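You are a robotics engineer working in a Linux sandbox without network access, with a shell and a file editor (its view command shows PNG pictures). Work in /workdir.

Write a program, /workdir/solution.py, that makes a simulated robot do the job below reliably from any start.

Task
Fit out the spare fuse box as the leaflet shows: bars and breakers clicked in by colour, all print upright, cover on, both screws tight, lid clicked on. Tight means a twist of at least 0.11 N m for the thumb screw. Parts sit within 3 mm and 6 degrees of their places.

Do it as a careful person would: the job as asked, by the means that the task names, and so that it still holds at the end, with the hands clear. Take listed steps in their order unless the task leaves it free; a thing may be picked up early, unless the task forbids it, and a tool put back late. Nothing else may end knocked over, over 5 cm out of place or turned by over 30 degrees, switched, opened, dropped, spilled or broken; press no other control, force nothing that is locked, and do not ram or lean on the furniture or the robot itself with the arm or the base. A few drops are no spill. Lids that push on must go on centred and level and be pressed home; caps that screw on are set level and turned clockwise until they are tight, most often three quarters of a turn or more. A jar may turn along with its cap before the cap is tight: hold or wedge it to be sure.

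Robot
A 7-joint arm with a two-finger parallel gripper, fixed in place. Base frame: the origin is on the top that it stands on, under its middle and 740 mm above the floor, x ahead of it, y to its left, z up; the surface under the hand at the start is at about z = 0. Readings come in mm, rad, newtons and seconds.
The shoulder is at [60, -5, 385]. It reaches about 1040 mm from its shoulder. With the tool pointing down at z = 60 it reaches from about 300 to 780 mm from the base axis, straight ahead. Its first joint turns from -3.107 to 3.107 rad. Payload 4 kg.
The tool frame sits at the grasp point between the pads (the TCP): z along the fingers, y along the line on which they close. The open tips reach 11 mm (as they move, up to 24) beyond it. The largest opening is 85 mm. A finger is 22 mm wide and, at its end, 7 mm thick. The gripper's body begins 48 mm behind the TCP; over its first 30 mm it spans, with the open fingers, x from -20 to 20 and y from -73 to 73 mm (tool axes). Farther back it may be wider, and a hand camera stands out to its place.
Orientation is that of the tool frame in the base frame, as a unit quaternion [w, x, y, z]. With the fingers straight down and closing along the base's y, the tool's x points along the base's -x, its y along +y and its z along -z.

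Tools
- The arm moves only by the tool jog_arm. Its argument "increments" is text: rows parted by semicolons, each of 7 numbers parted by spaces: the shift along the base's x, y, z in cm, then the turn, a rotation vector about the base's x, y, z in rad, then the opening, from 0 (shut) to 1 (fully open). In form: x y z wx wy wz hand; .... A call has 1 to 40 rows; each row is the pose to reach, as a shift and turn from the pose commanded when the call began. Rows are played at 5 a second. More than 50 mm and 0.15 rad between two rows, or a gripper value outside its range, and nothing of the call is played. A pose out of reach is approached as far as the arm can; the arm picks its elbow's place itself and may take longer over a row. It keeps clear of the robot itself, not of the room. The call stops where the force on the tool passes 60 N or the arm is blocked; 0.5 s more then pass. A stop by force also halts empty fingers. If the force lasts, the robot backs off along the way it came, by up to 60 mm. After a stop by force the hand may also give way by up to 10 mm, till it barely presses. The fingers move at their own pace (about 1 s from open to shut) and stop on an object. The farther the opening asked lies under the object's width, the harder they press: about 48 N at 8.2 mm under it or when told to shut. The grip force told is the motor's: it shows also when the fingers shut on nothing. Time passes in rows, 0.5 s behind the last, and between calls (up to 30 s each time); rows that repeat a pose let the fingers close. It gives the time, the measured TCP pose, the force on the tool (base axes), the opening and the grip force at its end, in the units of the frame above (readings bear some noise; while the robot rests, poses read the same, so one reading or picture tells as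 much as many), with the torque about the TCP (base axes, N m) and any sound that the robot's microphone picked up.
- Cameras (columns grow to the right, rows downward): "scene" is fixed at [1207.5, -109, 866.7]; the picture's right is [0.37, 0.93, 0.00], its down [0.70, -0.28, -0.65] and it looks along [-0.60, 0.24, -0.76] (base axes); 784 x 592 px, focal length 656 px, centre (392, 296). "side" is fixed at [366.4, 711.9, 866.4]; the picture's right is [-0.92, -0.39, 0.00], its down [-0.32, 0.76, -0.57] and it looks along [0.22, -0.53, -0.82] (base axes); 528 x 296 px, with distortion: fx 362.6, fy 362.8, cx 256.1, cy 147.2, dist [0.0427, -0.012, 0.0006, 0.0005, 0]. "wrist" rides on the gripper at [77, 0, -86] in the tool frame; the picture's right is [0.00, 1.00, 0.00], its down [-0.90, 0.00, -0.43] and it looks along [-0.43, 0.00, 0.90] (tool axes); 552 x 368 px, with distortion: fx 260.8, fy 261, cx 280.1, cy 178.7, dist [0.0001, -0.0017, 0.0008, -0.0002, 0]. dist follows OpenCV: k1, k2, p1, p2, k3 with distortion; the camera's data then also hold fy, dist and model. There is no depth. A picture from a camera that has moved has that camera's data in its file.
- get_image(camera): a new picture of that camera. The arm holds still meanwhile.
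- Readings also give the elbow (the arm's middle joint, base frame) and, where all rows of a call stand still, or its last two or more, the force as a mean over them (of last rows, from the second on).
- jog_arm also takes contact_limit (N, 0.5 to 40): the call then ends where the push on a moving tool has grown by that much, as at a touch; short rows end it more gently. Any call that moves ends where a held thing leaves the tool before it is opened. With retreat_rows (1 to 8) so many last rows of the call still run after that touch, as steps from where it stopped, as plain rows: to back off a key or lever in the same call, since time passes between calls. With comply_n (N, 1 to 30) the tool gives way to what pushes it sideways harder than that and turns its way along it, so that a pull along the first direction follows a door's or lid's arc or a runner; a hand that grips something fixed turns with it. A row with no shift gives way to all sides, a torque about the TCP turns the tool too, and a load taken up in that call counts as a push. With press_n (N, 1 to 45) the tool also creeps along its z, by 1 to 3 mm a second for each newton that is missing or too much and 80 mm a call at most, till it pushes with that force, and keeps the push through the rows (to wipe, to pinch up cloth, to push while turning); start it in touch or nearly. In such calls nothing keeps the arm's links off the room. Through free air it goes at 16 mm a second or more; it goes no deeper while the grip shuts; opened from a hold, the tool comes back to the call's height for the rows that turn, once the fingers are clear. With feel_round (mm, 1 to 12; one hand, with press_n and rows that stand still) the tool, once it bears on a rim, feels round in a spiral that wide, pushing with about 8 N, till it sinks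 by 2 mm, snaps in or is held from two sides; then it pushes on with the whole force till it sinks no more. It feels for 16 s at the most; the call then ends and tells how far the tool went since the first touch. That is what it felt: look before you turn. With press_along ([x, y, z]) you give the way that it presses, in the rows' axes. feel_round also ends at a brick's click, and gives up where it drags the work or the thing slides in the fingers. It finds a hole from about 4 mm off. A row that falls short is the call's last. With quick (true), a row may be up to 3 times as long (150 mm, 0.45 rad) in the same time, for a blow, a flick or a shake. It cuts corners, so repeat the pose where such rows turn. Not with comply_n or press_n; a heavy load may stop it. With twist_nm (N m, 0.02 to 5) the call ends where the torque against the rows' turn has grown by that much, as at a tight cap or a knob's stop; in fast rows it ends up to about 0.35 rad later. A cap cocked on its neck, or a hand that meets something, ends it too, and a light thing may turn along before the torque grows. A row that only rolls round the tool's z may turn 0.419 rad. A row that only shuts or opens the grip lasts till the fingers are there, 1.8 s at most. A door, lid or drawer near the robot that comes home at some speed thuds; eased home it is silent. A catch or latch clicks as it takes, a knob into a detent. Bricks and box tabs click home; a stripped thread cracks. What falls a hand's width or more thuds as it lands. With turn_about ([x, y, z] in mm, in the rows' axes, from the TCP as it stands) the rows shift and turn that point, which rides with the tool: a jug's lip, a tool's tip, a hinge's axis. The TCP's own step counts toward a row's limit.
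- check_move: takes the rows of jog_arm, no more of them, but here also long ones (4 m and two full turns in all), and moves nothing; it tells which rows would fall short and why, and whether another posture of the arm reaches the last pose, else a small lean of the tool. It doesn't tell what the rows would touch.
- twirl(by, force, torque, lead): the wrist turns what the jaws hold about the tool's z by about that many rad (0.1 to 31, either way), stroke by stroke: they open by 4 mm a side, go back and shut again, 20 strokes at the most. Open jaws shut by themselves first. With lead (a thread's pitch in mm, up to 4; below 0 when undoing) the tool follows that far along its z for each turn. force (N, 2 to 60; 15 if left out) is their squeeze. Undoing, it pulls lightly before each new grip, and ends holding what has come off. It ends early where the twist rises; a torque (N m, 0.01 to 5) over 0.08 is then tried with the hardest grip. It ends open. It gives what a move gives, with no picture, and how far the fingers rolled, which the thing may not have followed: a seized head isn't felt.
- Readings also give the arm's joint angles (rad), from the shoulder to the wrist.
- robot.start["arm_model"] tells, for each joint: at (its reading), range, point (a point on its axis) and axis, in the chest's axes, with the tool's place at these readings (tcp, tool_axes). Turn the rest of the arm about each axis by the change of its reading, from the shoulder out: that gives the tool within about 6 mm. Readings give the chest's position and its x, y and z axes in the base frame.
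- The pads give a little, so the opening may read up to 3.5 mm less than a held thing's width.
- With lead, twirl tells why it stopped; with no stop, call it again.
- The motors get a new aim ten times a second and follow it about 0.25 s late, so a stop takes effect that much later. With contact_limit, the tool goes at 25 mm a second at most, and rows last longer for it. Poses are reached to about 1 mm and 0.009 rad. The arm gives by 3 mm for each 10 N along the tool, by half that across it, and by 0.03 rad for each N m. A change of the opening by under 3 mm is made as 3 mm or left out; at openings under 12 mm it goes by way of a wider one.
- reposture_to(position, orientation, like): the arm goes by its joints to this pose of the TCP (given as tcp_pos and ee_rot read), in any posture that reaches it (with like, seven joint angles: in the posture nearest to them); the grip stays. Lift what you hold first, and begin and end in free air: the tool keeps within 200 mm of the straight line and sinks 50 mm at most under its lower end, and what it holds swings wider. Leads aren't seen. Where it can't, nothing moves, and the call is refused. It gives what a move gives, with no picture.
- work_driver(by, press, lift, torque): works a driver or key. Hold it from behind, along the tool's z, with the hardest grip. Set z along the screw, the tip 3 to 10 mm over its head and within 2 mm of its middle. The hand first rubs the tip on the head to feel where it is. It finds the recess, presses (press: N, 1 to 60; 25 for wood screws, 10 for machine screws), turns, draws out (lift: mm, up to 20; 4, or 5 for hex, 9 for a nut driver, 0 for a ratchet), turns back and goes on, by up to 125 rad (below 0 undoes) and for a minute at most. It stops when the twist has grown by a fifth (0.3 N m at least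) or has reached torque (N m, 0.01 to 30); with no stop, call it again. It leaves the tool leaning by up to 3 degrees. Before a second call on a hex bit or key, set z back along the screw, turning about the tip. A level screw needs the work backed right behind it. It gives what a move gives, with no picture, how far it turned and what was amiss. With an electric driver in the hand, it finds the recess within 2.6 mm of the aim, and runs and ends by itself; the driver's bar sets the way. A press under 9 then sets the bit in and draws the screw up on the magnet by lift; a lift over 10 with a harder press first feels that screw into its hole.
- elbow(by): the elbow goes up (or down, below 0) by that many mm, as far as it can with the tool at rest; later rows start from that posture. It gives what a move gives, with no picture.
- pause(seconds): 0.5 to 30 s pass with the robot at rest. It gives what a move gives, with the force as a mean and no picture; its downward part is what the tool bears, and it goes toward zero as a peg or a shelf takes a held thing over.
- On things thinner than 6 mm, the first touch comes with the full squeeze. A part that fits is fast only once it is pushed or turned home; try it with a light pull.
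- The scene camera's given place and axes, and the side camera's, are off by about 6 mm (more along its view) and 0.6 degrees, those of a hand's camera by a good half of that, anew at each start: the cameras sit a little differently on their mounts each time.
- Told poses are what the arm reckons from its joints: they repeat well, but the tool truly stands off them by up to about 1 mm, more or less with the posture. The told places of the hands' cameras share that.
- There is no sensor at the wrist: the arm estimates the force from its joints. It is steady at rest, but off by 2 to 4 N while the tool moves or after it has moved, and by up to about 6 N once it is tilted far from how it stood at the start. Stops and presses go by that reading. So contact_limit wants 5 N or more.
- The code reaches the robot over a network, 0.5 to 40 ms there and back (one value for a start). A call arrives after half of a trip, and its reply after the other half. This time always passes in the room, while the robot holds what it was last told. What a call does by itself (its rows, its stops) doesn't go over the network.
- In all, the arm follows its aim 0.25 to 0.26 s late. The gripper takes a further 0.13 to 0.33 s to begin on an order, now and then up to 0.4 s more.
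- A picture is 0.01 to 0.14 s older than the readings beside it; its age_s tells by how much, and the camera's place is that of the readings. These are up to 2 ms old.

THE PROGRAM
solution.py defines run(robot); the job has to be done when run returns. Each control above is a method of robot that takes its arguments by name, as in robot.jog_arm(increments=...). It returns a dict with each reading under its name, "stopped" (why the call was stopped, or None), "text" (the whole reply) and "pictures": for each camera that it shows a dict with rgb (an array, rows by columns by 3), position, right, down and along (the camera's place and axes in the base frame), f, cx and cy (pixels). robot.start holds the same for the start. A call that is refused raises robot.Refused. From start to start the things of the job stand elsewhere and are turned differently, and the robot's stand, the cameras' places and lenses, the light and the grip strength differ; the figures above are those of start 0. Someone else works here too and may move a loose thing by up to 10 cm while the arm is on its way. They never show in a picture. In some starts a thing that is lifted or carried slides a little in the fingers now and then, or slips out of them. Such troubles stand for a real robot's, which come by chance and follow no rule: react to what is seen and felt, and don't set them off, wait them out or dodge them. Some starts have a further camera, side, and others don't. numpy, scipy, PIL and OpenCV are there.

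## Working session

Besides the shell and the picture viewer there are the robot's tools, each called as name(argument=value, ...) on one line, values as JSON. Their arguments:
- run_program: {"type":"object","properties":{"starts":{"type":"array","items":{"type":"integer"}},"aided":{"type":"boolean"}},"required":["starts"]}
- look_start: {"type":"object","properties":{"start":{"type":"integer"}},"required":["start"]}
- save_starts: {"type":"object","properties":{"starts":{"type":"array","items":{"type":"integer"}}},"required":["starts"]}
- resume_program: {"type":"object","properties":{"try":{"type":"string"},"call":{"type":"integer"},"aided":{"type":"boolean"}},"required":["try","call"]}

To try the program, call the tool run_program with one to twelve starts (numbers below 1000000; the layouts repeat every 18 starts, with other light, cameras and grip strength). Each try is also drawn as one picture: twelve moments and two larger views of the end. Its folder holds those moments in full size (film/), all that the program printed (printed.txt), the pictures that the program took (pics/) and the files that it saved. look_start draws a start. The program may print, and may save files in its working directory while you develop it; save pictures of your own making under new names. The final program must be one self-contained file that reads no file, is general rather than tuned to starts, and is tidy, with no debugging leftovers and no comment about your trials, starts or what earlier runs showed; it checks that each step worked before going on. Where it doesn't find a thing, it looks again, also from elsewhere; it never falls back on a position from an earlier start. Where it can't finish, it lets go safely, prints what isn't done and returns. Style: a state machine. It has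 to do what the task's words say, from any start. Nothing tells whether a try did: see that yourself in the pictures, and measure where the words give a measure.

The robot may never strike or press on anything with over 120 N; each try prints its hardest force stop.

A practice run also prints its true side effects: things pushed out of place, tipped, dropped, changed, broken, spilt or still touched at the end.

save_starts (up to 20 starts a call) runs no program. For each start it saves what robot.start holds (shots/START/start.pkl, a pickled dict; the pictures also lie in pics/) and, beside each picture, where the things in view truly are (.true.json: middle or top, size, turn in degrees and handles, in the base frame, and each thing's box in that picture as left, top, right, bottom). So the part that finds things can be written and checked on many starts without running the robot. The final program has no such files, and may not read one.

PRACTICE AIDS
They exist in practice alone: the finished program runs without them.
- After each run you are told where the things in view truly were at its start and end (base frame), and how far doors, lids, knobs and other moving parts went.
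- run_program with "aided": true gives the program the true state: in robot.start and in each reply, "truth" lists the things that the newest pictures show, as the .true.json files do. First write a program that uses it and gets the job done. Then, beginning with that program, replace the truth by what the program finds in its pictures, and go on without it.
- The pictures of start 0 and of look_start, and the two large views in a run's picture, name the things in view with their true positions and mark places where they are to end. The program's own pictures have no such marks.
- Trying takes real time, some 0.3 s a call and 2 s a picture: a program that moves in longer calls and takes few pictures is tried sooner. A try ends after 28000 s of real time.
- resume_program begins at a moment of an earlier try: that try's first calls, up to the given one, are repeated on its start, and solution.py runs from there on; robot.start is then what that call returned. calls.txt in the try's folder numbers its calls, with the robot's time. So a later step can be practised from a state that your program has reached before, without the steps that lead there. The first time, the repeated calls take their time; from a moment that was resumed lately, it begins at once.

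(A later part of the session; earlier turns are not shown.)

run_program(starts=[0,1,3,4,7,9,10,14,16,17], aided=true)

```text
start 0: the program ran to its end; ended at 52 s after 45 calls; force stops 0; side effects: none; picture: runs/006_start0/film.png
truly, at the start (base frame, mm): spare fuse box middle [529.0, 89.0, 39.0], turned -41.0 degrees; fuse box cover middle [813.0, -49.0, 36.0], turned 135.0 degrees; blue neutral bar middle [713.0, 95.0, 16.0], turned 120.0 degrees; green earth bar middle [565.0, 254.0, 16.0], turned -98.0 degrees; wide main switch module middle [630.0, 189.0, 28.0], turned 50.0 degrees; six amp breaker middle [320.0, 342.0, 48.0], turned 135.0 degrees; ten amp breaker middle [416.0, 246.0, 48.0], turned 135.0 degrees; twenty amp breaker middle [435.0, 385.0, 48.0], turned 135.0 degrees; twenty-five amp breaker middle [368.0, 294.0, 48.0], turned 135.0 degrees; thirty-two amp breaker middle [387.0, 433.0, 48.0], turned 135.0 degrees; thumb screw middle [289.0, 178.0, 20.0], turned 143.0 degrees; thumb screw middle [308.0, 226.0, 27.0], turned 135.0 degrees; smoked lid middle [706.0, -196.0, 20.0], turned -32.0 degrees; fuse box leaflet middle [352.0, -85.0, 133.0], turned 132.0 degrees; yellow t-shirt middle [630.0, -475.0, 22.0], its own corners (two of the hem, then the upper outer ends) [[578.0, -456.0, 3.0], [638.0, -474.0, 2.0], [610.0, -542.0, 1.0], [681.0, -363.0, 2.0]], the middle of its top edge [688.0, -482.0, 2.0], 22% lying open
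truly, at the end (base frame, mm): spare fuse box middle [529.0, 89.0, 39.0], turned -41.0 degrees; fuse box cover middle [813.0, -49.0, 36.0], turned 135.0 degrees; blue neutral bar middle [713.0, 95.0, 16.0], turned 120.0 degrees; green earth bar middle [565.0, 254.0, 16.0], turned -98.0 degrees; wide main switch module middle [630.0, 189.0, 28.0], turned 50.0 degrees; six amp breaker middle [320.0, 342.0, 48.0], turned 135.0 degrees; ten amp breaker middle [416.0, 246.0, 48.0], turned 135.0 degrees; twenty amp breaker middle [435.0, 385.0, 48.0], turned 135.0 degrees; twenty-five amp breaker middle [368.0, 294.0, 48.0], turned 135.0 degrees; thirty-two amp breaker middle [387.0, 433.0, 48.0], turned 135.0 degrees; thumb screw middle [289.0, 178.0, 20.0], turned 143.0 degrees; thumb screw middle [308.0, 226.0, 27.0], turned 135.0 degrees; smoked lid middle [706.0, -196.0, 20.0], turned -32.0 degrees; fuse box board middle [569.0, 117.0, 13.0], turned 135.0 degrees; fuse box leaflet middle [352.0, -85.0, 133.0], turned 132.0 degrees; yellow t-shirt middle [630.0, -475.0, 22.0], its own corners (two of the hem, then the upper outer ends) [[578.0, -456.0, 3.0], [638.0, -474.0, 2.0], [610.0, -542.0, 1.0], [681.0, -363.0, 2.0]], the middle of its top edge [688.0, -482.0, 2.0], 22% lying open

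start 1: the program ran to its end; ended at 56 s after 45 calls; force stops 0; side effects: none; picture: runs/006_start1/film.png
truly, at the start (base frame, mm): spare fuse box middle [593.0, 56.0, 39.0], turned 135.0 degrees; fuse box cover middle [862.0, -83.0, 36.0], turned 135.0 degrees; blue neutral bar middle [761.0, 130.0, 16.0], turned -54.0 degrees; green earth bar middle [647.0, 217.0, 16.0], turned 94.0 degrees; wide main switch module middle [378.0, 450.0, 26.0], turned 135.0 degrees; six amp breaker middle [367.0, 304.0, 48.0], turned 135.0 degrees; ten amp breaker middle [463.0, 209.0, 48.0], turned 135.0 degrees; twenty amp breaker middle [481.0, 349.0, 48.0], turned 135.0 degrees; twenty-five amp breaker middle [415.0, 257.0, 48.0], turned 135.0 degrees; thirty-two amp breaker middle [434.0, 396.0, 48.0], turned 135.0 degrees; thumb screw middle [404.0, 96.0, 20.0], turned 146.0 degrees; thumb screw middle [276.0, 114.0, 10.0], turned 163.0 degrees; smoked lid middle [754.0, -217.0, 20.0], turned -22.0 degrees; fuse box leaflet middle [390.0, -135.0, 133.0], turned 141.0 degrees
truly, at the end (base frame, mm): spare fuse box middle [593.0, 56.0, 39.0], turned 135.0 degrees; fuse box cover middle [862.0, -83.0, 36.0], turned 135.0 degrees; blue neutral bar middle [761.0, 130.0, 16.0], turned -54.0 degrees; green earth bar middle [647.0, 217.0, 16.0], turned 94.0 degrees; wide main switch module middle [378.0, 450.0, 26.0], turned 135.0 degrees; six amp breaker middle [367.0, 304.0, 48.0], turned 135.0 degrees; ten amp breaker middle [463.0, 209.0, 48.0], turned 135.0 degrees; twenty amp breaker middle [481.0, 349.0, 48.0], turned 135.0 degrees; twenty-five amp breaker middle [415.0, 257.0, 48.0], turned 135.0 degrees; thirty-two amp breaker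 middle [434.0, 396.0, 48.0], turned 135.0 degrees; thumb screw middle [404.0, 96.0, 20.0], turned 146.0 degrees; thumb screw middle [276.0, 114.0, 10.0], turned 163.0 degrees; smoked lid middle [754.0, -217.0, 20.0], turned -22.0 degrees; fuse box board middle [617.0, 81.0, 13.0], turned 135.0 degrees; fuse box leaflet middle [390.0, -135.0, 133.0], turned 141.0 degrees; yellow t-shirt middle [666.0, -510.0, 22.0], its own corners (two of the hem, then the upper outer ends) [[614.0, -491.0, 3.0], [673.0, -509.0, 2.0], [645.0, -577.0, 1.0], [716.0, -398.0, 2.0]], the middle of its top edge [723.0, -518.0, 2.0], 22% lying open
go [246.95 155.66 143.02] True err [31.76  4.23] q0 [ 0.27  0.49 -0.27  2.5   0.78  0.15 -0.48] pred [ 0.75  0.45  0.11  2.63  0.77 -0.09 -0.65] got [-0.04  0.61 -0.79  2.53  1.45  0.41 -1.27] ana [ 0.68  0.45  0.    2.63 -2.93  0.07  3.04] 42.5 1.6

start 3: the program ran to its end; ended at 53 s after 44 calls; force stops 0; side effects: none; picture: runs/006_start3/film.png
truly, at the start (base frame, mm): spare fuse box middle [601.0, -75.0, 39.0], turned -47.0 degrees; fuse box cover middle [911.0, -287.0, 36.0], turned 137.0 degrees; blue neutral bar middle [806.0, -78.0, 16.0], turned 72.0 degrees; green earth bar middle [643.0, 91.0, 16.0], turned 143.0 degrees; wide main switch module middle [582.0, 153.0, 28.0], turned 36.0 degrees; six amp breaker middle [356.0, 165.0, 48.0], turned 135.0 degrees; ten amp breaker middle [451.0, 69.0, 48.0], turned 135.0 degrees; twenty amp breaker middle [470.0, 209.0, 48.0], turned 135.0 degrees; twenty-five amp breaker middle [404.0, 117.0, 48.0], turned 135.0 degrees; thirty-two amp breaker middle [423.0, 256.0, 48.0], turned 135.0 degrees; thumb screw middle [441.0, 4.0, 20.0], turned 130.0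 degrees; thumb screw middle [300.0, -27.0, 10.0], turned -38.0 degrees; smoked lid middle [704.0, -290.0, 20.0], turned -58.0 degrees; fuse box board middle [605.0, -60.0, 13.0], turned 135.0 degrees; fuse box leaflet middle [437.0, -311.0, 133.0], turned 134.0 degrees
truly, at the end (base frame, mm): spare fuse box middle [601.0, -75.0, 39.0], turned -47.0 degrees; fuse box cover middle [911.0, -287.0, 36.0], turned 137.0 degrees; blue neutral bar middle [806.0, -78.0, 16.0], turned 72.0 degrees; green earth bar middle [643.0, 91.0, 16.0], turned 143.0 degrees; wide main switch module middle [582.0, 153.0, 28.0], turned 36.0 degrees; six amp breaker middle [356.0, 165.0, 48.0], turned 135.0 degrees; ten amp breaker middle [451.0, 69.0, 48.0], turned 135.0 degrees; twenty amp breaker middle [470.0, 209.0, 48.0], turned 135.0 degrees; twenty-five amp breaker middle [404.0, 117.0, 48.0], turned 135.0 degrees; thirty-two amp breaker middle [423.0, 256.0, 48.0], turned 135.0 degrees; thumb screw middle [441.0, 4.0, 20.0], turned 130.0 degrees; thumb screw middle [300.0, -27.0, 10.0], turned -38.0 degrees; smoked lid middle [704.0, -290.0, 20.0], turned -58.0 degrees; fuse box leaflet middle [437.0, -311.0, 133.0], turned 134.0 degrees; fuse box board middle [605.0, -60.0, 13.0], turned 135.0 degrees; yellow t-shirt middle [666.0, -652.0, 22.0], its own corners (two of the hem, then the upper outer ends) [[614.0, -633.0, 3.0], [673.0, -650.0, 2.0], [645.0, -719.0, 1.0], [716.0, -539.0, 2.0]], the middle of its top edge [723.0, -659.0, 2.0], 22% lying open
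go [270.95  14.66 143.02] True err [43.8   5.56] q0 [-0.23  0.47 -0.14  2.51  0.1   0.13  0.79] pred [-0.24  0.46 -0.21  2.69  0.07 -0.08  0.77] got [-0.24  0.47 -0.15  2.53  0.1   0.1   0.79] ana [-0.08  0.45  0.    2.69 -2.26  0.13  3.12] 33.5 0.7
go [818.85 -65.15 148.08] True err [19.06  1.17] q0 [ 0.13  0.83 -0.11  1.51  0.01  0.7   0.58] pred [-0.1   1.54 -0.08 -0.16  0.03  1.69  0.89] got [-0.1   1.45 -0.05  0.05 -0.    1.59  0.88] ana [-0.1   1.47  0.    0.   -0.05  1.63  0.89] 46.2 2.2

start 4: the program ran to its end; ended at 51 s after 44 calls; force stops 0; side effects: none; picture: runs/006_start4/film.png
truly, at the start (base frame, mm): spare fuse box middle [547.0, -11.0, 39.0], turned -39.0 degrees; fuse box cover middle [853.0, -196.0, 36.0], turned -34.0 degrees; blue neutral bar middle [745.0, 31.0, 10.0], turned 133.0 degrees; green earth bar middle [595.0, 164.0, 16.0], turned 152.0 degrees; wide main switch module middle [474.0, 177.0, 28.0], turned -55.0 degrees; six amp breaker middle [320.0, 200.0, 48.0], turned 135.0 degrees; ten amp breaker middle [416.0, 105.0, 48.0], turned 135.0 degrees; twenty amp breaker middle [435.0, 244.0, 48.0], turned 135.0 degrees; twenty-five amp breaker middle [368.0, 152.0, 48.0], turned 135.0 degrees; thirty-two amp breaker middle [387.0, 291.0, 48.0], turned 135.0 degrees; thumb screw middle [339.0, 54.0, 27.0], turned 135.0 degrees; thumb screw middle [262.0, 42.0, 10.0], turned 87.0 degrees; smoked lid middle [711.0, -324.0, 20.0], turned 68.0 degrees
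truly, at the end (base frame, mm): spare fuse box middle [547.0, -11.0, 39.0], turned -39.0 degrees; fuse box cover middle [853.0, -196.0, 36.0], turned -34.0 degrees; blue neutral bar middle [745.0, 31.0, 10.0], turned 133.0 degrees; green earth bar middle [595.0, 164.0, 16.0], turned 152.0 degrees; wide main switch module middle [474.0, 177.0, 28.0], turned -55.0 degrees; six amp breaker middle [320.0, 200.0, 48.0], turned 135.0 degrees; ten amp breaker middle [416.0, 105.0, 48.0], turned 135.0 degrees; twenty amp breaker middle [435.0, 244.0, 48.0], turned 135.0 degrees; twenty-five amp breaker middle [368.0, 152.0, 48.0], turned 135.0 degrees; thirty-two amp breaker middle [387.0, 291.0, 48.0], turned 135.0 degrees; thumb screw middle [339.0, 54.0, 27.0], turned 135.0 degrees; thumb screw middle [262.0, 42.0, 10.0], turned 87.0 degrees; smoked lid middle [711.0, -324.0, 20.0], turned 68.0 degrees; fuse box board middle [569.0, -25.0, 13.0], turned 135.0 degrees; fuse box leaflet middle [347.0, -232.0, 133.0], turned 131.0 degrees; yellow t-shirt middle [630.0, -616.0, 22.0], its own corners (two of the hem, then the upper outer ends) [[578.0, -597.0, 3.0], [638.0, -615.0, 2.0], [610.0, -683.0, 1.0], [681.0, -504.0, 2.0]], the middle of its top edge [688.0, -624.0, 2.0], 22% lying open
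go [274.85  54.85 142.08] True err [28.94  0.89] q0 [ 0.36  0.63  0.61  1.61 -0.39  1.03  1.16] pred [ 0.2   0.45  0.    2.62 -0.92  0.04  1.51] got [ 0.26  0.42  0.14  2.52 -0.54  0.19  1.19] ana [ 0.2   0.45  0.    2.62 -0.92  0.04  1.5 ] 33.6 2.0
go [232.95  83.66 143.02] True err [76.33  7.68] q0 [ 0.26  0.42  0.14  2.52 -0.54  0.19  1.19] pred [-0.    0.52 -0.51  2.77 -0.75 -0.29  1.09] got [ 0.19  0.42  0.05  2.52 -0.35  0.17  0.99] ana [ 0.36  0.46  0.    2.78 -2.9   0.22 -2.96] 35.0 1.1

start 7: the program ran to its end; ended at 52 s after 44 calls; force stops 0; side effects: none; picture: runs/006_start7/film.png
truly, at the start (base frame, mm): spare fuse box middle [544.0, 21.0, 39.0], turned 135.0 degrees; fuse box cover middle [813.0, -120.0, 36.0], turned 135.0 degrees; blue neutral bar middle [671.0, 118.0, 16.0], turned -122.0 degrees; green earth bar middle [644.0, 193.0, 15.0], turned 50.0 degrees; wide main switch module middle [335.0, 422.0, 26.0], turned 135.0 degrees; six amp breaker middle [320.0, 271.0, 48.0], turned 135.0 degrees; ten amp breaker middle [416.0, 175.0, 48.0], turned 135.0 degrees; twenty amp breaker middle [435.0, 315.0, 48.0], turned 135.0 degrees; twenty-five amp breaker middle [368.0, 223.0, 48.0], turned 135.0 degrees; thirty-two amp breaker middle [387.0, 362.0, 48.0], turned 135.0 degrees; thumb screw middle [411.0, 115.0, 20.0], turned 78.0 degrees; thumb screw middle [308.0, 156.0, 27.0], turned 135.0 degrees; smoked lid middle [700.0, -249.0, 20.0], turned 103.0 degrees; fuse box board middle [569.0, 46.0, 13.0], turned 135.0 degrees; fuse box leaflet middle [347.0, -169.0, 133.0], turned 137.0 degrees
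truly, at the end (base frame, mm): spare fuse box middle [544.0, 21.0, 39.0], turned 135.0 degrees; fuse box cover middle [813.0, -120.0, 36.0], turned 135.0 degrees; blue neutral bar middle [671.0, 118.0, 16.0], turned -122.0 degrees; green earth bar middle [644.0, 193.0, 15.0], turned 50.0 degrees; wide main switch module middle [335.0, 422.0, 26.0], turned 135.0 degrees; six amp breaker middle [320.0, 271.0, 48.0], turned 135.0 degrees; ten amp breaker middle [416.0, 175.0, 48.0], turned 135.0 degrees; twenty amp breaker middle [435.0, 315.0, 48.0], turned 135.0 degrees; twenty-five amp breaker middle [368.0, 223.0, 48.0], turned 135.0 degrees; thirty-two amp breaker middle [387.0, 362.0, 48.0], turned 135.0 degrees; thumb screw middle [411.0, 115.0, 20.0], turned 78.0 degrees; thumb screw middle [308.0, 156.0, 27.0], turned 135.0 degrees; smoked lid middle [700.0, -249.0, 20.0], turned 103.0 degrees; fuse box board middle [569.0, 46.0, 13.0], turned 135.0 degrees; fuse box leaflet middle [347.0, -169.0, 133.0], turned 137.0 degrees; yellow t-shirt middle [630.0, -546.0, 22.0], its own corners (two of the hem, then the upper outer ends) [[578.0, -527.0, 3.0], [637.0, -544.0, 2.0], [610.0, -613.0, 1.0], [681.0, -434.0, 2.0]], the middle of its top edge [687.0, -553.0, 2.0], 22% lying open

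start 9: the program ran to its end; ended at 51 s after 44 calls; force stops 0; side effects: none; picture: runs/006_start9/film.png
truly, at the start (base frame, mm): spare fuse box middle [615.0, 23.0, 39.0], turned 135.0 degrees; fuse box cover middle [948.0, -164.0, 36.0], turned 141.0 degrees; blue neutral bar middle [748.0, 57.0, 16.0], turned -72.0 degrees; green earth bar middle [665.0, 168.0, 16.0], turned -168.0 degrees; wide main switch module middle [564.0, 271.0, 28.0], turned -17.0 degrees; six amp breaker middle [391.0, 272.0, 48.0], turned 135.0 degrees; ten amp breaker middle [486.0, 177.0, 48.0], turned 135.0 degrees; twenty amp breaker middle [505.0, 316.0, 48.0], turned 135.0 degrees; twenty-five amp breaker middle [439.0, 224.0, 48.0], turned 135.0 degrees; thirty-two amp breaker middle [458.0, 364.0, 48.0], turned 135.0 degrees; thumb screw middle [430.0, 101.0, 20.0], turned -139.0 degrees; thumb screw middle [332.0, 95.0, 10.0], turned 161.0 degrees; smoked lid middle [823.0, -278.0, 20.0], turned -74.0 degrees; fuse box board middle [640.0, 48.0, 13.0], turned 135.0 degrees
truly, at the end (base frame, mm): spare fuse box middle [615.0, 23.0, 39.0], turned 135.0 degrees; fuse box cover middle [948.0, -164.0, 36.0], turned 141.0 degrees; blue neutral bar middle [748.0, 57.0, 16.0], turned -72.0 degrees; green earth bar middle [665.0, 168.0, 16.0], turned -168.0 degrees; wide main switch module middle [564.0, 271.0, 28.0], turned -17.0 degrees; six amp breaker middle [391.0, 272.0, 48.0], turned 135.0 degrees; ten amp breaker middle [486.0, 177.0, 48.0], turned 135.0 degrees; twenty amp breaker middle [505.0, 316.0, 48.0], turned 135.0 degrees; twenty-five amp breaker middle [439.0, 224.0, 48.0], turned 135.0 degrees; thirty-two amp breaker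 middle [458.0, 364.0, 48.0], turned 135.0 degrees; thumb screw middle [430.0, 101.0, 20.0], turned -139.0 degrees; thumb screw middle [332.0, 95.0, 10.0], turned 161.0 degrees; smoked lid middle [823.0, -278.0, 20.0], turned -74.0 degrees; fuse box board middle [640.0, 48.0, 13.0], turned 135.0 degrees; fuse box leaflet middle [476.0, -200.0, 133.0], turned 139.0 degrees; yellow t-shirt middle [701.0, -546.0, 22.0], its own corners (two of the hem, then the upper outer ends) [[649.0, -527.0, 3.0], [708.0, -544.0, 2.0], [680.0, -613.0, 1.0], [752.0, -434.0, 2.0]], the middle of its top edge [758.0, -553.0, 2.0], 22% lying open
go [ 835.85 -265.15  152.08] True err [133.84   2.45] q0 [ 0.21  1.01  0.23  1.07 -0.33  0.98  0.86] pred [-0.37  1.49  0.31 -0.03 -0.32  1.64  1.13] got [-0.21  1.45  0.24  0.04 -0.3   1.61  1.  ] ana [-0.35  1.48  0.    0.   -0.06  1.64  1.13] 49.5 2.2
go [ 793.95 -236.34  153.02] True err [76.48  2.64] q0 [-0.21  1.45  0.24  0.04 -0.3   1.61  1.  ] pred [-0.36  1.49  0.22 -0.05 -0.34  1.65  1.13] got [-0.25  1.45  0.23  0.04 -0.31  1.59  1.04] ana [-0.36  1.47  0.    0.   -0.12  1.62  1.14] 51.0 1.1

start 10: the program ran to its end; ended at 54 s after 45 calls; force stops 0; side effects: none; picture: runs/006_start10/film.png
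truly, at the start (base frame, mm): spare fuse box middle [580.0, -14.0, 39.0], turned 135.0 degrees; fuse box cover middle [849.0, -156.0, 36.0], turned 135.0 degrees; blue neutral bar middle [728.0, 77.0, 16.0], turned -98.0 degrees; green earth bar middle [639.0, 200.0, 13.0], turned 123.0 degrees; wide main switch module middle [260.0, 227.0, 28.0], turned 150.0 degrees; six amp breaker middle [356.0, 235.0, 48.0], turned 135.0 degrees; ten amp breaker middle [451.0, 140.0, 48.0], turned 135.0 degrees; twenty amp breaker middle [470.0, 279.0, 48.0], turned 135.0 degrees; twenty-five amp breaker middle [404.0, 187.0, 48.0], turned 135.0 degrees; thirty-two amp breaker middle [423.0, 327.0, 48.0], turned 135.0 degrees; thumb screw middle [393.0, 26.0, 20.0], turned -86.0 degrees; thumb screw middle [307.0, 43.0, 10.0], turned -160.0 degrees; smoked lid middle [707.0, -222.0, 20.0], turned -46.0 degrees; fuse box leaflet middle [465.0, -246.0, 133.0], turned 140.0 degrees
truly, at the end (base frame, mm): spare fuse box middle [580.0, -14.0, 39.0], turned 135.0 degrees; fuse box cover middle [849.0, -156.0, 36.0], turned 135.0 degrees; blue neutral bar middle [728.0, 77.0, 16.0], turned -98.0 degrees; green earth bar middle [639.0, 200.0, 13.0], turned 123.0 degrees; wide main switch module middle [260.0, 227.0, 28.0], turned 150.0 degrees; six amp breaker middle [356.0, 235.0, 48.0], turned 135.0 degrees; ten amp breaker middle [451.0, 140.0, 48.0], turned 135.0 degrees; twenty amp breaker middle [470.0, 279.0, 48.0], turned 135.0 degrees; twenty-five amp breaker middle [404.0, 187.0, 48.0], turned 135.0 degrees; thirty-two amp breaker middle [423.0, 327.0, 48.0], turned 135.0 degrees; thumb screw middle [393.0, 26.0, 20.0], turned -86.0 degrees; thumb screw middle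 [307.0, 43.0, 10.0], turned -160.0 degrees; smoked lid middle [707.0, -222.0, 20.0], turned -46.0 degrees; fuse box leaflet middle [465.0, -246.0, 133.0], turned 140.0 degrees; fuse box board middle [605.0, 11.0, 13.0], turned 135.0 degrees; yellow t-shirt middle [666.0, -581.0, 22.0], its own corners (two of the hem, then the upper outer ends) [[614.0, -562.0, 3.0], [673.0, -580.0, 2.0], [645.0, -648.0, 1.0], [716.0, -469.0, 2.0]], the middle of its top edge [723.0, -589.0, 2.0], 22% lying open
go [277.95  84.66 143.02] True err [33.09  4.74] q0 [-0.07  0.5  -0.3   2.47  0.64  0.18 -0.04] pred [ 0.26  0.45 -0.02  2.64  0.66 -0.08 -0.16] got [ 0.04  0.47 -0.22  2.53  0.66  0.09 -0.09] ana [ 0.29  0.45  0.    2.65 -2.4   0.09  2.9 ] 40.2 0.6

start 14: the program ran to its end; ended at 53 s after 44 calls; force stops 0; side effects: none; picture: runs/006_start14/film.png
truly, at the start (base frame, mm): spare fuse box middle [527.0, 32.0, 39.0], turned 141.0 degrees; fuse box cover middle [813.0, -120.0, 36.0], turned 135.0 degrees; blue neutral bar middle [702.0, 137.0, 14.0], turned -38.0 degrees; green earth bar middle [594.0, 165.0, 16.0], turned 22.0 degrees; wide main switch module middle [557.0, 236.0, 28.0], turned 133.0 degrees; six amp breaker middle [320.0, 271.0, 48.0], turned 135.0 degrees; ten amp breaker middle [416.0, 175.0, 48.0], turned 135.0 degrees; twenty amp breaker middle [435.0, 315.0, 48.0], turned 135.0 degrees; twenty-five amp breaker middle [368.0, 223.0, 48.0], turned 135.0 degrees; thirty-two amp breaker middle [387.0, 362.0, 48.0], turned 135.0 degrees; thumb screw middle [269.0, 90.0, 10.0], turned -112.0 degrees; thumb screw middle [308.0, 156.0, 27.0], turned 135.0 degrees; smoked lid middle [654.0, -175.0, 20.0], turned -58.0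 degrees; fuse box board middle [569.0, 46.0, 13.0], turned 135.0 degrees; fuse box leaflet middle [383.0, -183.0, 133.0], turned 134.0 degrees
truly, at the end (base frame, mm): spare fuse box middle [527.0, 32.0, 39.0], turned 141.0 degrees; fuse box cover middle [813.0, -120.0, 36.0], turned 135.0 degrees; blue neutral bar middle [702.0, 137.0, 14.0], turned -38.0 degrees; green earth bar middle [594.0, 165.0, 16.0], turned 22.0 degrees; wide main switch module middle [557.0, 236.0, 28.0], turned 133.0 degrees; six amp breaker middle [320.0, 271.0, 48.0], turned 135.0 degrees; ten amp breaker middle [416.0, 175.0, 48.0], turned 135.0 degrees; twenty amp breaker middle [435.0, 315.0, 48.0], turned 135.0 degrees; twenty-five amp breaker middle [368.0, 223.0, 48.0], turned 135.0 degrees; thirty-two amp breaker middle [387.0, 362.0, 48.0], turned 135.0 degrees; thumb screw middle [269.0, 90.0, 10.0], turned -112.0 degrees; thumb screw middle [308.0, 156.0, 27.0], turned 135.0 degrees; smoked lid middle [654.0, -175.0, 20.0], turned -58.0 degrees; fuse box board middle [569.0, 46.0, 13.0], turned 135.0 degrees; fuse box leaflet middle [383.0, -183.0, 133.0], turned 134.0 degrees; yellow t-shirt middle [630.0, -546.0, 22.0], its own corners (two of the hem, then the upper outer ends) [[578.0, -526.0, 3.0], [638.0, -544.0, 2.0], [610.0, -612.0, 1.0], [681.0, -433.0, 2.0]], the middle of its top edge [688.0, -553.0, 2.0], 22% lying open
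go [239.95 131.66 143.02] True err [50.63  7.24] q0 [-0.15  0.59 -0.73  2.53  1.33  0.37 -0.99] pred [ 0.07  0.57 -0.73  2.67  1.88  0.37 -1.78] got [-0.25  0.66 -0.9   2.53  1.38  0.49 -1.07] ana [ 0.6   0.45  0.    2.69 -2.95  0.13  3.14] 40.0 0.8

start 16: the program ran to its end; ended at 57 s after 44 calls; force stops 0; side effects: none; picture: runs/006_start16/film.png
truly, at the start (base frame, mm): spare fuse box middle [544.0, 21.0, 39.0], turned 135.0 degrees; fuse box cover middle [813.0, -120.0, 36.0], turned 135.0 degrees; blue neutral bar middle [732.0, 46.0, 22.0], turned 135.0 degrees; green earth bar middle [583.0, 170.0, 16.0], turned -124.0 degrees; wide main switch module middle [251.0, 321.0, 28.0], turned 135.0 degrees; six amp breaker middle [320.0, 271.0, 48.0], turned 135.0 degrees; ten amp breaker middle [416.0, 175.0, 48.0], turned 135.0 degrees; twenty amp breaker middle [435.0, 315.0, 48.0], turned 135.0 degrees; twenty-five amp breaker middle [368.0, 223.0, 48.0], turned 135.0 degrees; thirty-two amp breaker middle [387.0, 362.0, 48.0], turned 135.0 degrees; thumb screw middle [373.0, 105.0, 20.0], turned -153.0 degrees; thumb screw middle [285.0, 129.0, 20.0], turned -91.0 degrees; smoked lid middle [755.0, -278.0, 20.0], turned 144.0 degrees; fuse box board middle [569.0, 46.0, 13.0], turned 135.0 degrees; fuse box leaflet middle [371.0, -142.0, 133.0], turned 132.0 degrees
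truly, at the end (base frame, mm): spare fuse box middle [544.0, 21.0, 39.0], turned 135.0 degrees; fuse box cover middle [813.0, -120.0, 36.0], turned 135.0 degrees; blue neutral bar middle [732.0, 46.0, 22.0], turned 135.0 degrees; green earth bar middle [583.0, 170.0, 16.0], turned -124.0 degrees; wide main switch module middle [251.0, 321.0, 28.0], turned 135.0 degrees; six amp breaker middle [320.0, 271.0, 48.0], turned 135.0 degrees; ten amp breaker middle [416.0, 175.0, 48.0], turned 135.0 degrees; twenty amp breaker middle [435.0, 315.0, 48.0], turned 135.0 degrees; twenty-five amp breaker middle [368.0, 223.0, 48.0], turned 135.0 degrees; thirty-two amp breaker middle [387.0, 362.0, 48.0], turned 135.0 degrees; thumb screw middle [373.0, 105.0, 20.0], turned -153.0 degrees; thumb screw middle [285.0, 129.0, 20.0], turned -91.0 degrees; smoked lid middle [755.0, -278.0, 20.0], turned 144.0 degrees; yellow t-shirt middle [630.0, -546.0, 22.0], its own corners (two of the hem, then the upper outer ends) [[578.0, -526.0, 3.0], [638.0, -544.0, 2.0], [610.0, -612.0, 1.0], [681.0, -433.0, 2.0]], the middle of its top edge [688.0, -553.0, 2.0], 22% lying open; fuse box board middle [569.0, 46.0, 13.0], turned 135.0 degrees; fuse box leaflet middle [371.0, -142.0, 133.0], turned 132.0 degrees
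go [ 767.85 -265.15  152.08] True err [24.22  1.51] q0 [-0.35  1.39 -1.44  1.11  1.35  1.41  0.04] pred [-0.35  1.49 -1.43 -0.04  1.37  1.64  1.17] got [-0.39  1.48 -1.44  0.11  1.37  1.61  1.07] ana [-0.38  1.47  0.    0.   -0.06  1.65  1.16] 55.1 2.3

start 17: the program ran to its end; ended at 57 s after 45 calls; force stops 0; side effects: none; picture: runs/006_start17/film.png
truly, at the start (base frame, mm): spare fuse box middle [580.0, -85.0, 39.0], turned 135.0 degrees; fuse box cover middle [849.0, -226.0, 36.0], turned 135.0 degrees; blue neutral bar middle [714.0, -51.0, 16.0], turned -79.0 degrees; green earth bar middle [679.0, 93.0, 14.0], turned 93.0 degrees; wide main switch module middle [527.0, 152.0, 48.0], turned 135.0 degrees; six amp breaker middle [356.0, 165.0, 48.0], turned 135.0 degrees; ten amp breaker middle [451.0, 69.0, 48.0], turned 135.0 degrees; twenty amp breaker middle [470.0, 209.0, 48.0], turned 135.0 degrees; twenty-five amp breaker middle [404.0, 117.0, 48.0], turned 135.0 degrees; thirty-two amp breaker middle [423.0, 256.0, 48.0], turned 135.0 degrees; thumb screw middle [351.0, -6.0, 20.0], turned 124.0 degrees; thumb screw middle [319.0, 4.0, 12.0], turned -39.0 degrees; smoked lid middle [735.0, -311.0, 20.0], turned 135.0 degrees; fuse box board middle [605.0, -60.0, 13.0], turned 135.0 degrees; fuse box leaflet middle [411.0, -278.0, 133.0], turned 132.0 degrees
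truly, at the end (base frame, mm): spare fuse box middle [580.0, -85.0, 39.0], turned 135.0 degrees; fuse box cover middle [849.0, -226.0, 36.0], turned 135.0 degrees; blue neutral bar middle [714.0, -51.0, 16.0], turned -79.0 degrees; green earth bar middle [679.0, 93.0, 14.0], turned 93.0 degrees; wide main switch module middle [527.0, 152.0, 48.0], turned 135.0 degrees; six amp breaker middle [356.0, 165.0, 48.0], turned 135.0 degrees; ten amp breaker middle [451.0, 69.0, 48.0], turned 135.0 degrees; twenty amp breaker middle [470.0, 209.0, 48.0], turned 135.0 degrees; twenty-five amp breaker middle [404.0, 117.0, 48.0], turned 135.0 degrees; thirty-two amp breaker middle [423.0, 256.0, 48.0], turned 135.0 degrees; thumb screw middle [351.0, -6.0, 20.0], turned 124.0 degrees; thumb screw middle [319.0, 4.0, 12.0], turned -39.0 degrees; smoked lid middle [735.0, -311.0, 20.0], turned 135.0 degrees; fuse box board middle [605.0, -60.0, 13.0], turned 135.0 degrees; fuse box leaflet middle [411.0, -278.0, 133.0], turned 132.0 degrees; yellow t-shirt middle [666.0, -652.0, 22.0], its own corners (two of the hem, then the upper outer ends) [[614.0, -633.0, 3.0], [673.0, -650.0, 2.0], [645.0, -719.0, 1.0], [716.0, -539.0, 2.0]], the middle of its top edge [723.0, -659.0, 2.0], 22% lying open
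go [289.95  45.66 145.02] True err [18.48  2.57] q0 [-0.03  0.47 -0.05  2.45 -0.09  0.18  0.86] pred [-0.07  0.45 -0.2   2.62 -0.16 -0.03  0.84] got [-0.79  1.13 -1.5   2.53  1.45  1.11 -0.93] ana [ 0.09  0.44  0.    2.63 -1.89  0.09  2.59] 41.2 3.9
go [ 747.85 -298.15  152.08] True err [16.9   0.99] q0 [-0.55  1.36 -1.4   1.21  1.29  1.35  0.15] pred [-0.43  1.48 -1.37  0.04  1.31  1.63  1.18] got [-0.41  1.48 -1.33  0.02  1.27  1.63  1.18] ana [-0.43  1.47  0.    0.   -0.06  1.65  1.21] 55.0 1.7
```

```bash
cd /workdir && ls -la . src dev runs && wc -l src/*.py dev/*.py
```

```text
.:
total 84
drwxr-xr-x 10 agent agent  4096 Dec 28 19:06 .
drwxr-xr-x 22 root  root   4096 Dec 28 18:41 ..
drwxr-xr-x  2 agent agent  4096 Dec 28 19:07 __pycache__
drwxr-xr-x  2 agent agent  4096 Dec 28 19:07 dev
drwxr-xr-x  2 agent agent  4096 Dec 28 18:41 pics
drwxr-xr-x 16 agent agent  4096 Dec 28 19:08 runs
drwxr-xr-x 19 agent agent  4096 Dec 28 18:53 shots
-rw-r--r--  1 agent agent 36491 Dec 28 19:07 solution.py
drwxr-xr-x  2 agent agent  4096 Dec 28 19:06 src
drwxr-xr-x  3 agent agent  4096 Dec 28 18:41 start0
-rw-r--r--  1 agent agent   596 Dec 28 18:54 tools_list.py
drwxr-xr-x  2 agent agent  4096 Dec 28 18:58 v

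dev:
total 64
drwxr-xr-x  2 agent agent 4096 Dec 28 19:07 .
drwxr-xr-x 10 agent agent 4096 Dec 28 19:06 ..
-rw-r--r--  1 agent agent 2101 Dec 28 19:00 ba.py
-rw-r--r--  1 agent agent 4031 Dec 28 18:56 base0.py
-rwxr-xr-x  1 agent agent   90 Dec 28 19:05 build.sh
-rw-r--r--  1 agent agent  728 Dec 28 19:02 col.py
-rw-r--r--  1 agent agent  896 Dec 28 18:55 e1.py
-rw-r--r--  1 agent agent 1468 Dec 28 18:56 e2.py
-rw-r--r--  1 agent agent 2141 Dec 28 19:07 e3.py
-rw-r--r--  1 agent agent  982 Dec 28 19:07 h1.py
-rw-r--r--  1 agent agent  314 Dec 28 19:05 k1.py
-rw-r--r--  1 agent agent 3972 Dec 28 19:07 lib.py
-rw-r--r--  1 agent agent 1943 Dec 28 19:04 m1.py
-rw-r--r--  1 agent agent  617 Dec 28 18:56 mont.py
-rw-r--r--  1 agent agent  895 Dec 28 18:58 pk.py
-rw-r--r--  1 agent agent 3034 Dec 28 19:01 tri.py

runs:
total 64
drwxr-xr-x 16 agent agent 4096 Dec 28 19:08 .
drwxr-xr-x 10 agent agent 4096 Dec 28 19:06 ..
drwxr-xr-x  3 agent agent 4096 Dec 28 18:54 002_start4
drwxr-xr-x  4 agent agent 4096 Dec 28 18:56 003_start5
drwxr-xr-x  4 agent agent 4096 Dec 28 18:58 004_start5
drwxr-xr-x  4 agent agent 4096 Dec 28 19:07 005_start5
drwxr-xr-x  4 agent agent 4096 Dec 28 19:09 006_start0
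drwxr-xr-x  4 agent agent 4096 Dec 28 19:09 006_start1
drwxr-xr-x  4 agent agent 4096 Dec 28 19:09 006_start10
drwxr-xr-x  4 agent agent 4096 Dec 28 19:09 006_start14
drwxr-xr-x  4 agent agent 4096 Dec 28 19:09 006_start16
drwxr-xr-x  4 agent agent 4096 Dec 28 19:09 006_start17
drwxr-xr-x  4 agent agent 4096 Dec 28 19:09 006_start3
drwxr-xr-x  4 agent agent 4096 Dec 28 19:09 006_start4
drwxr-xr-x  4 agent agent 4096 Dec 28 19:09 006_start7
drwxr-xr-x  4 agent agent 4096 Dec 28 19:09 006_start9

src:
total 52
drwxr-xr-x  2 agent agent  4096 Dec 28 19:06 .
drwxr-xr-x 10 agent agent  4096 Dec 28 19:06 ..
-rw-r--r--  1 agent agent  2396 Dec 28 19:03 10_geom.py
-rw-r--r--  1 agent agent  6813 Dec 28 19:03 20_shapes.py
-rw-r--r--  1 agent agent  2091 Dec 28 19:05 25_parts.py
-rw-r--r--  1 agent agent 11371 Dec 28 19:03 30_view.py
-rw-r--r--  1 agent agent  5304 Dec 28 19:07 40_hand.py
-rw-r--r--  1 agent agent  6375 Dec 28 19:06 50_arm.py
   89 src/10_geom.py
  131 src/20_shapes.py
   45 src/25_parts.py
  218 src/30_view.py
  112 src/40_hand.py
  131 src/50_arm.py
   39 dev/ba.py
   74 dev/base0.py
   12 dev/col.py
   20 dev/e1.py
   35 dev/e2.py
   33 dev/e3.py
   16 dev/h1.py
    4 dev/k1.py
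   59 dev/lib.py
   27 dev/m1.py
   11 dev/mont.py
   15 dev/pk.py
   37 dev/tri.py
 1108 total
```

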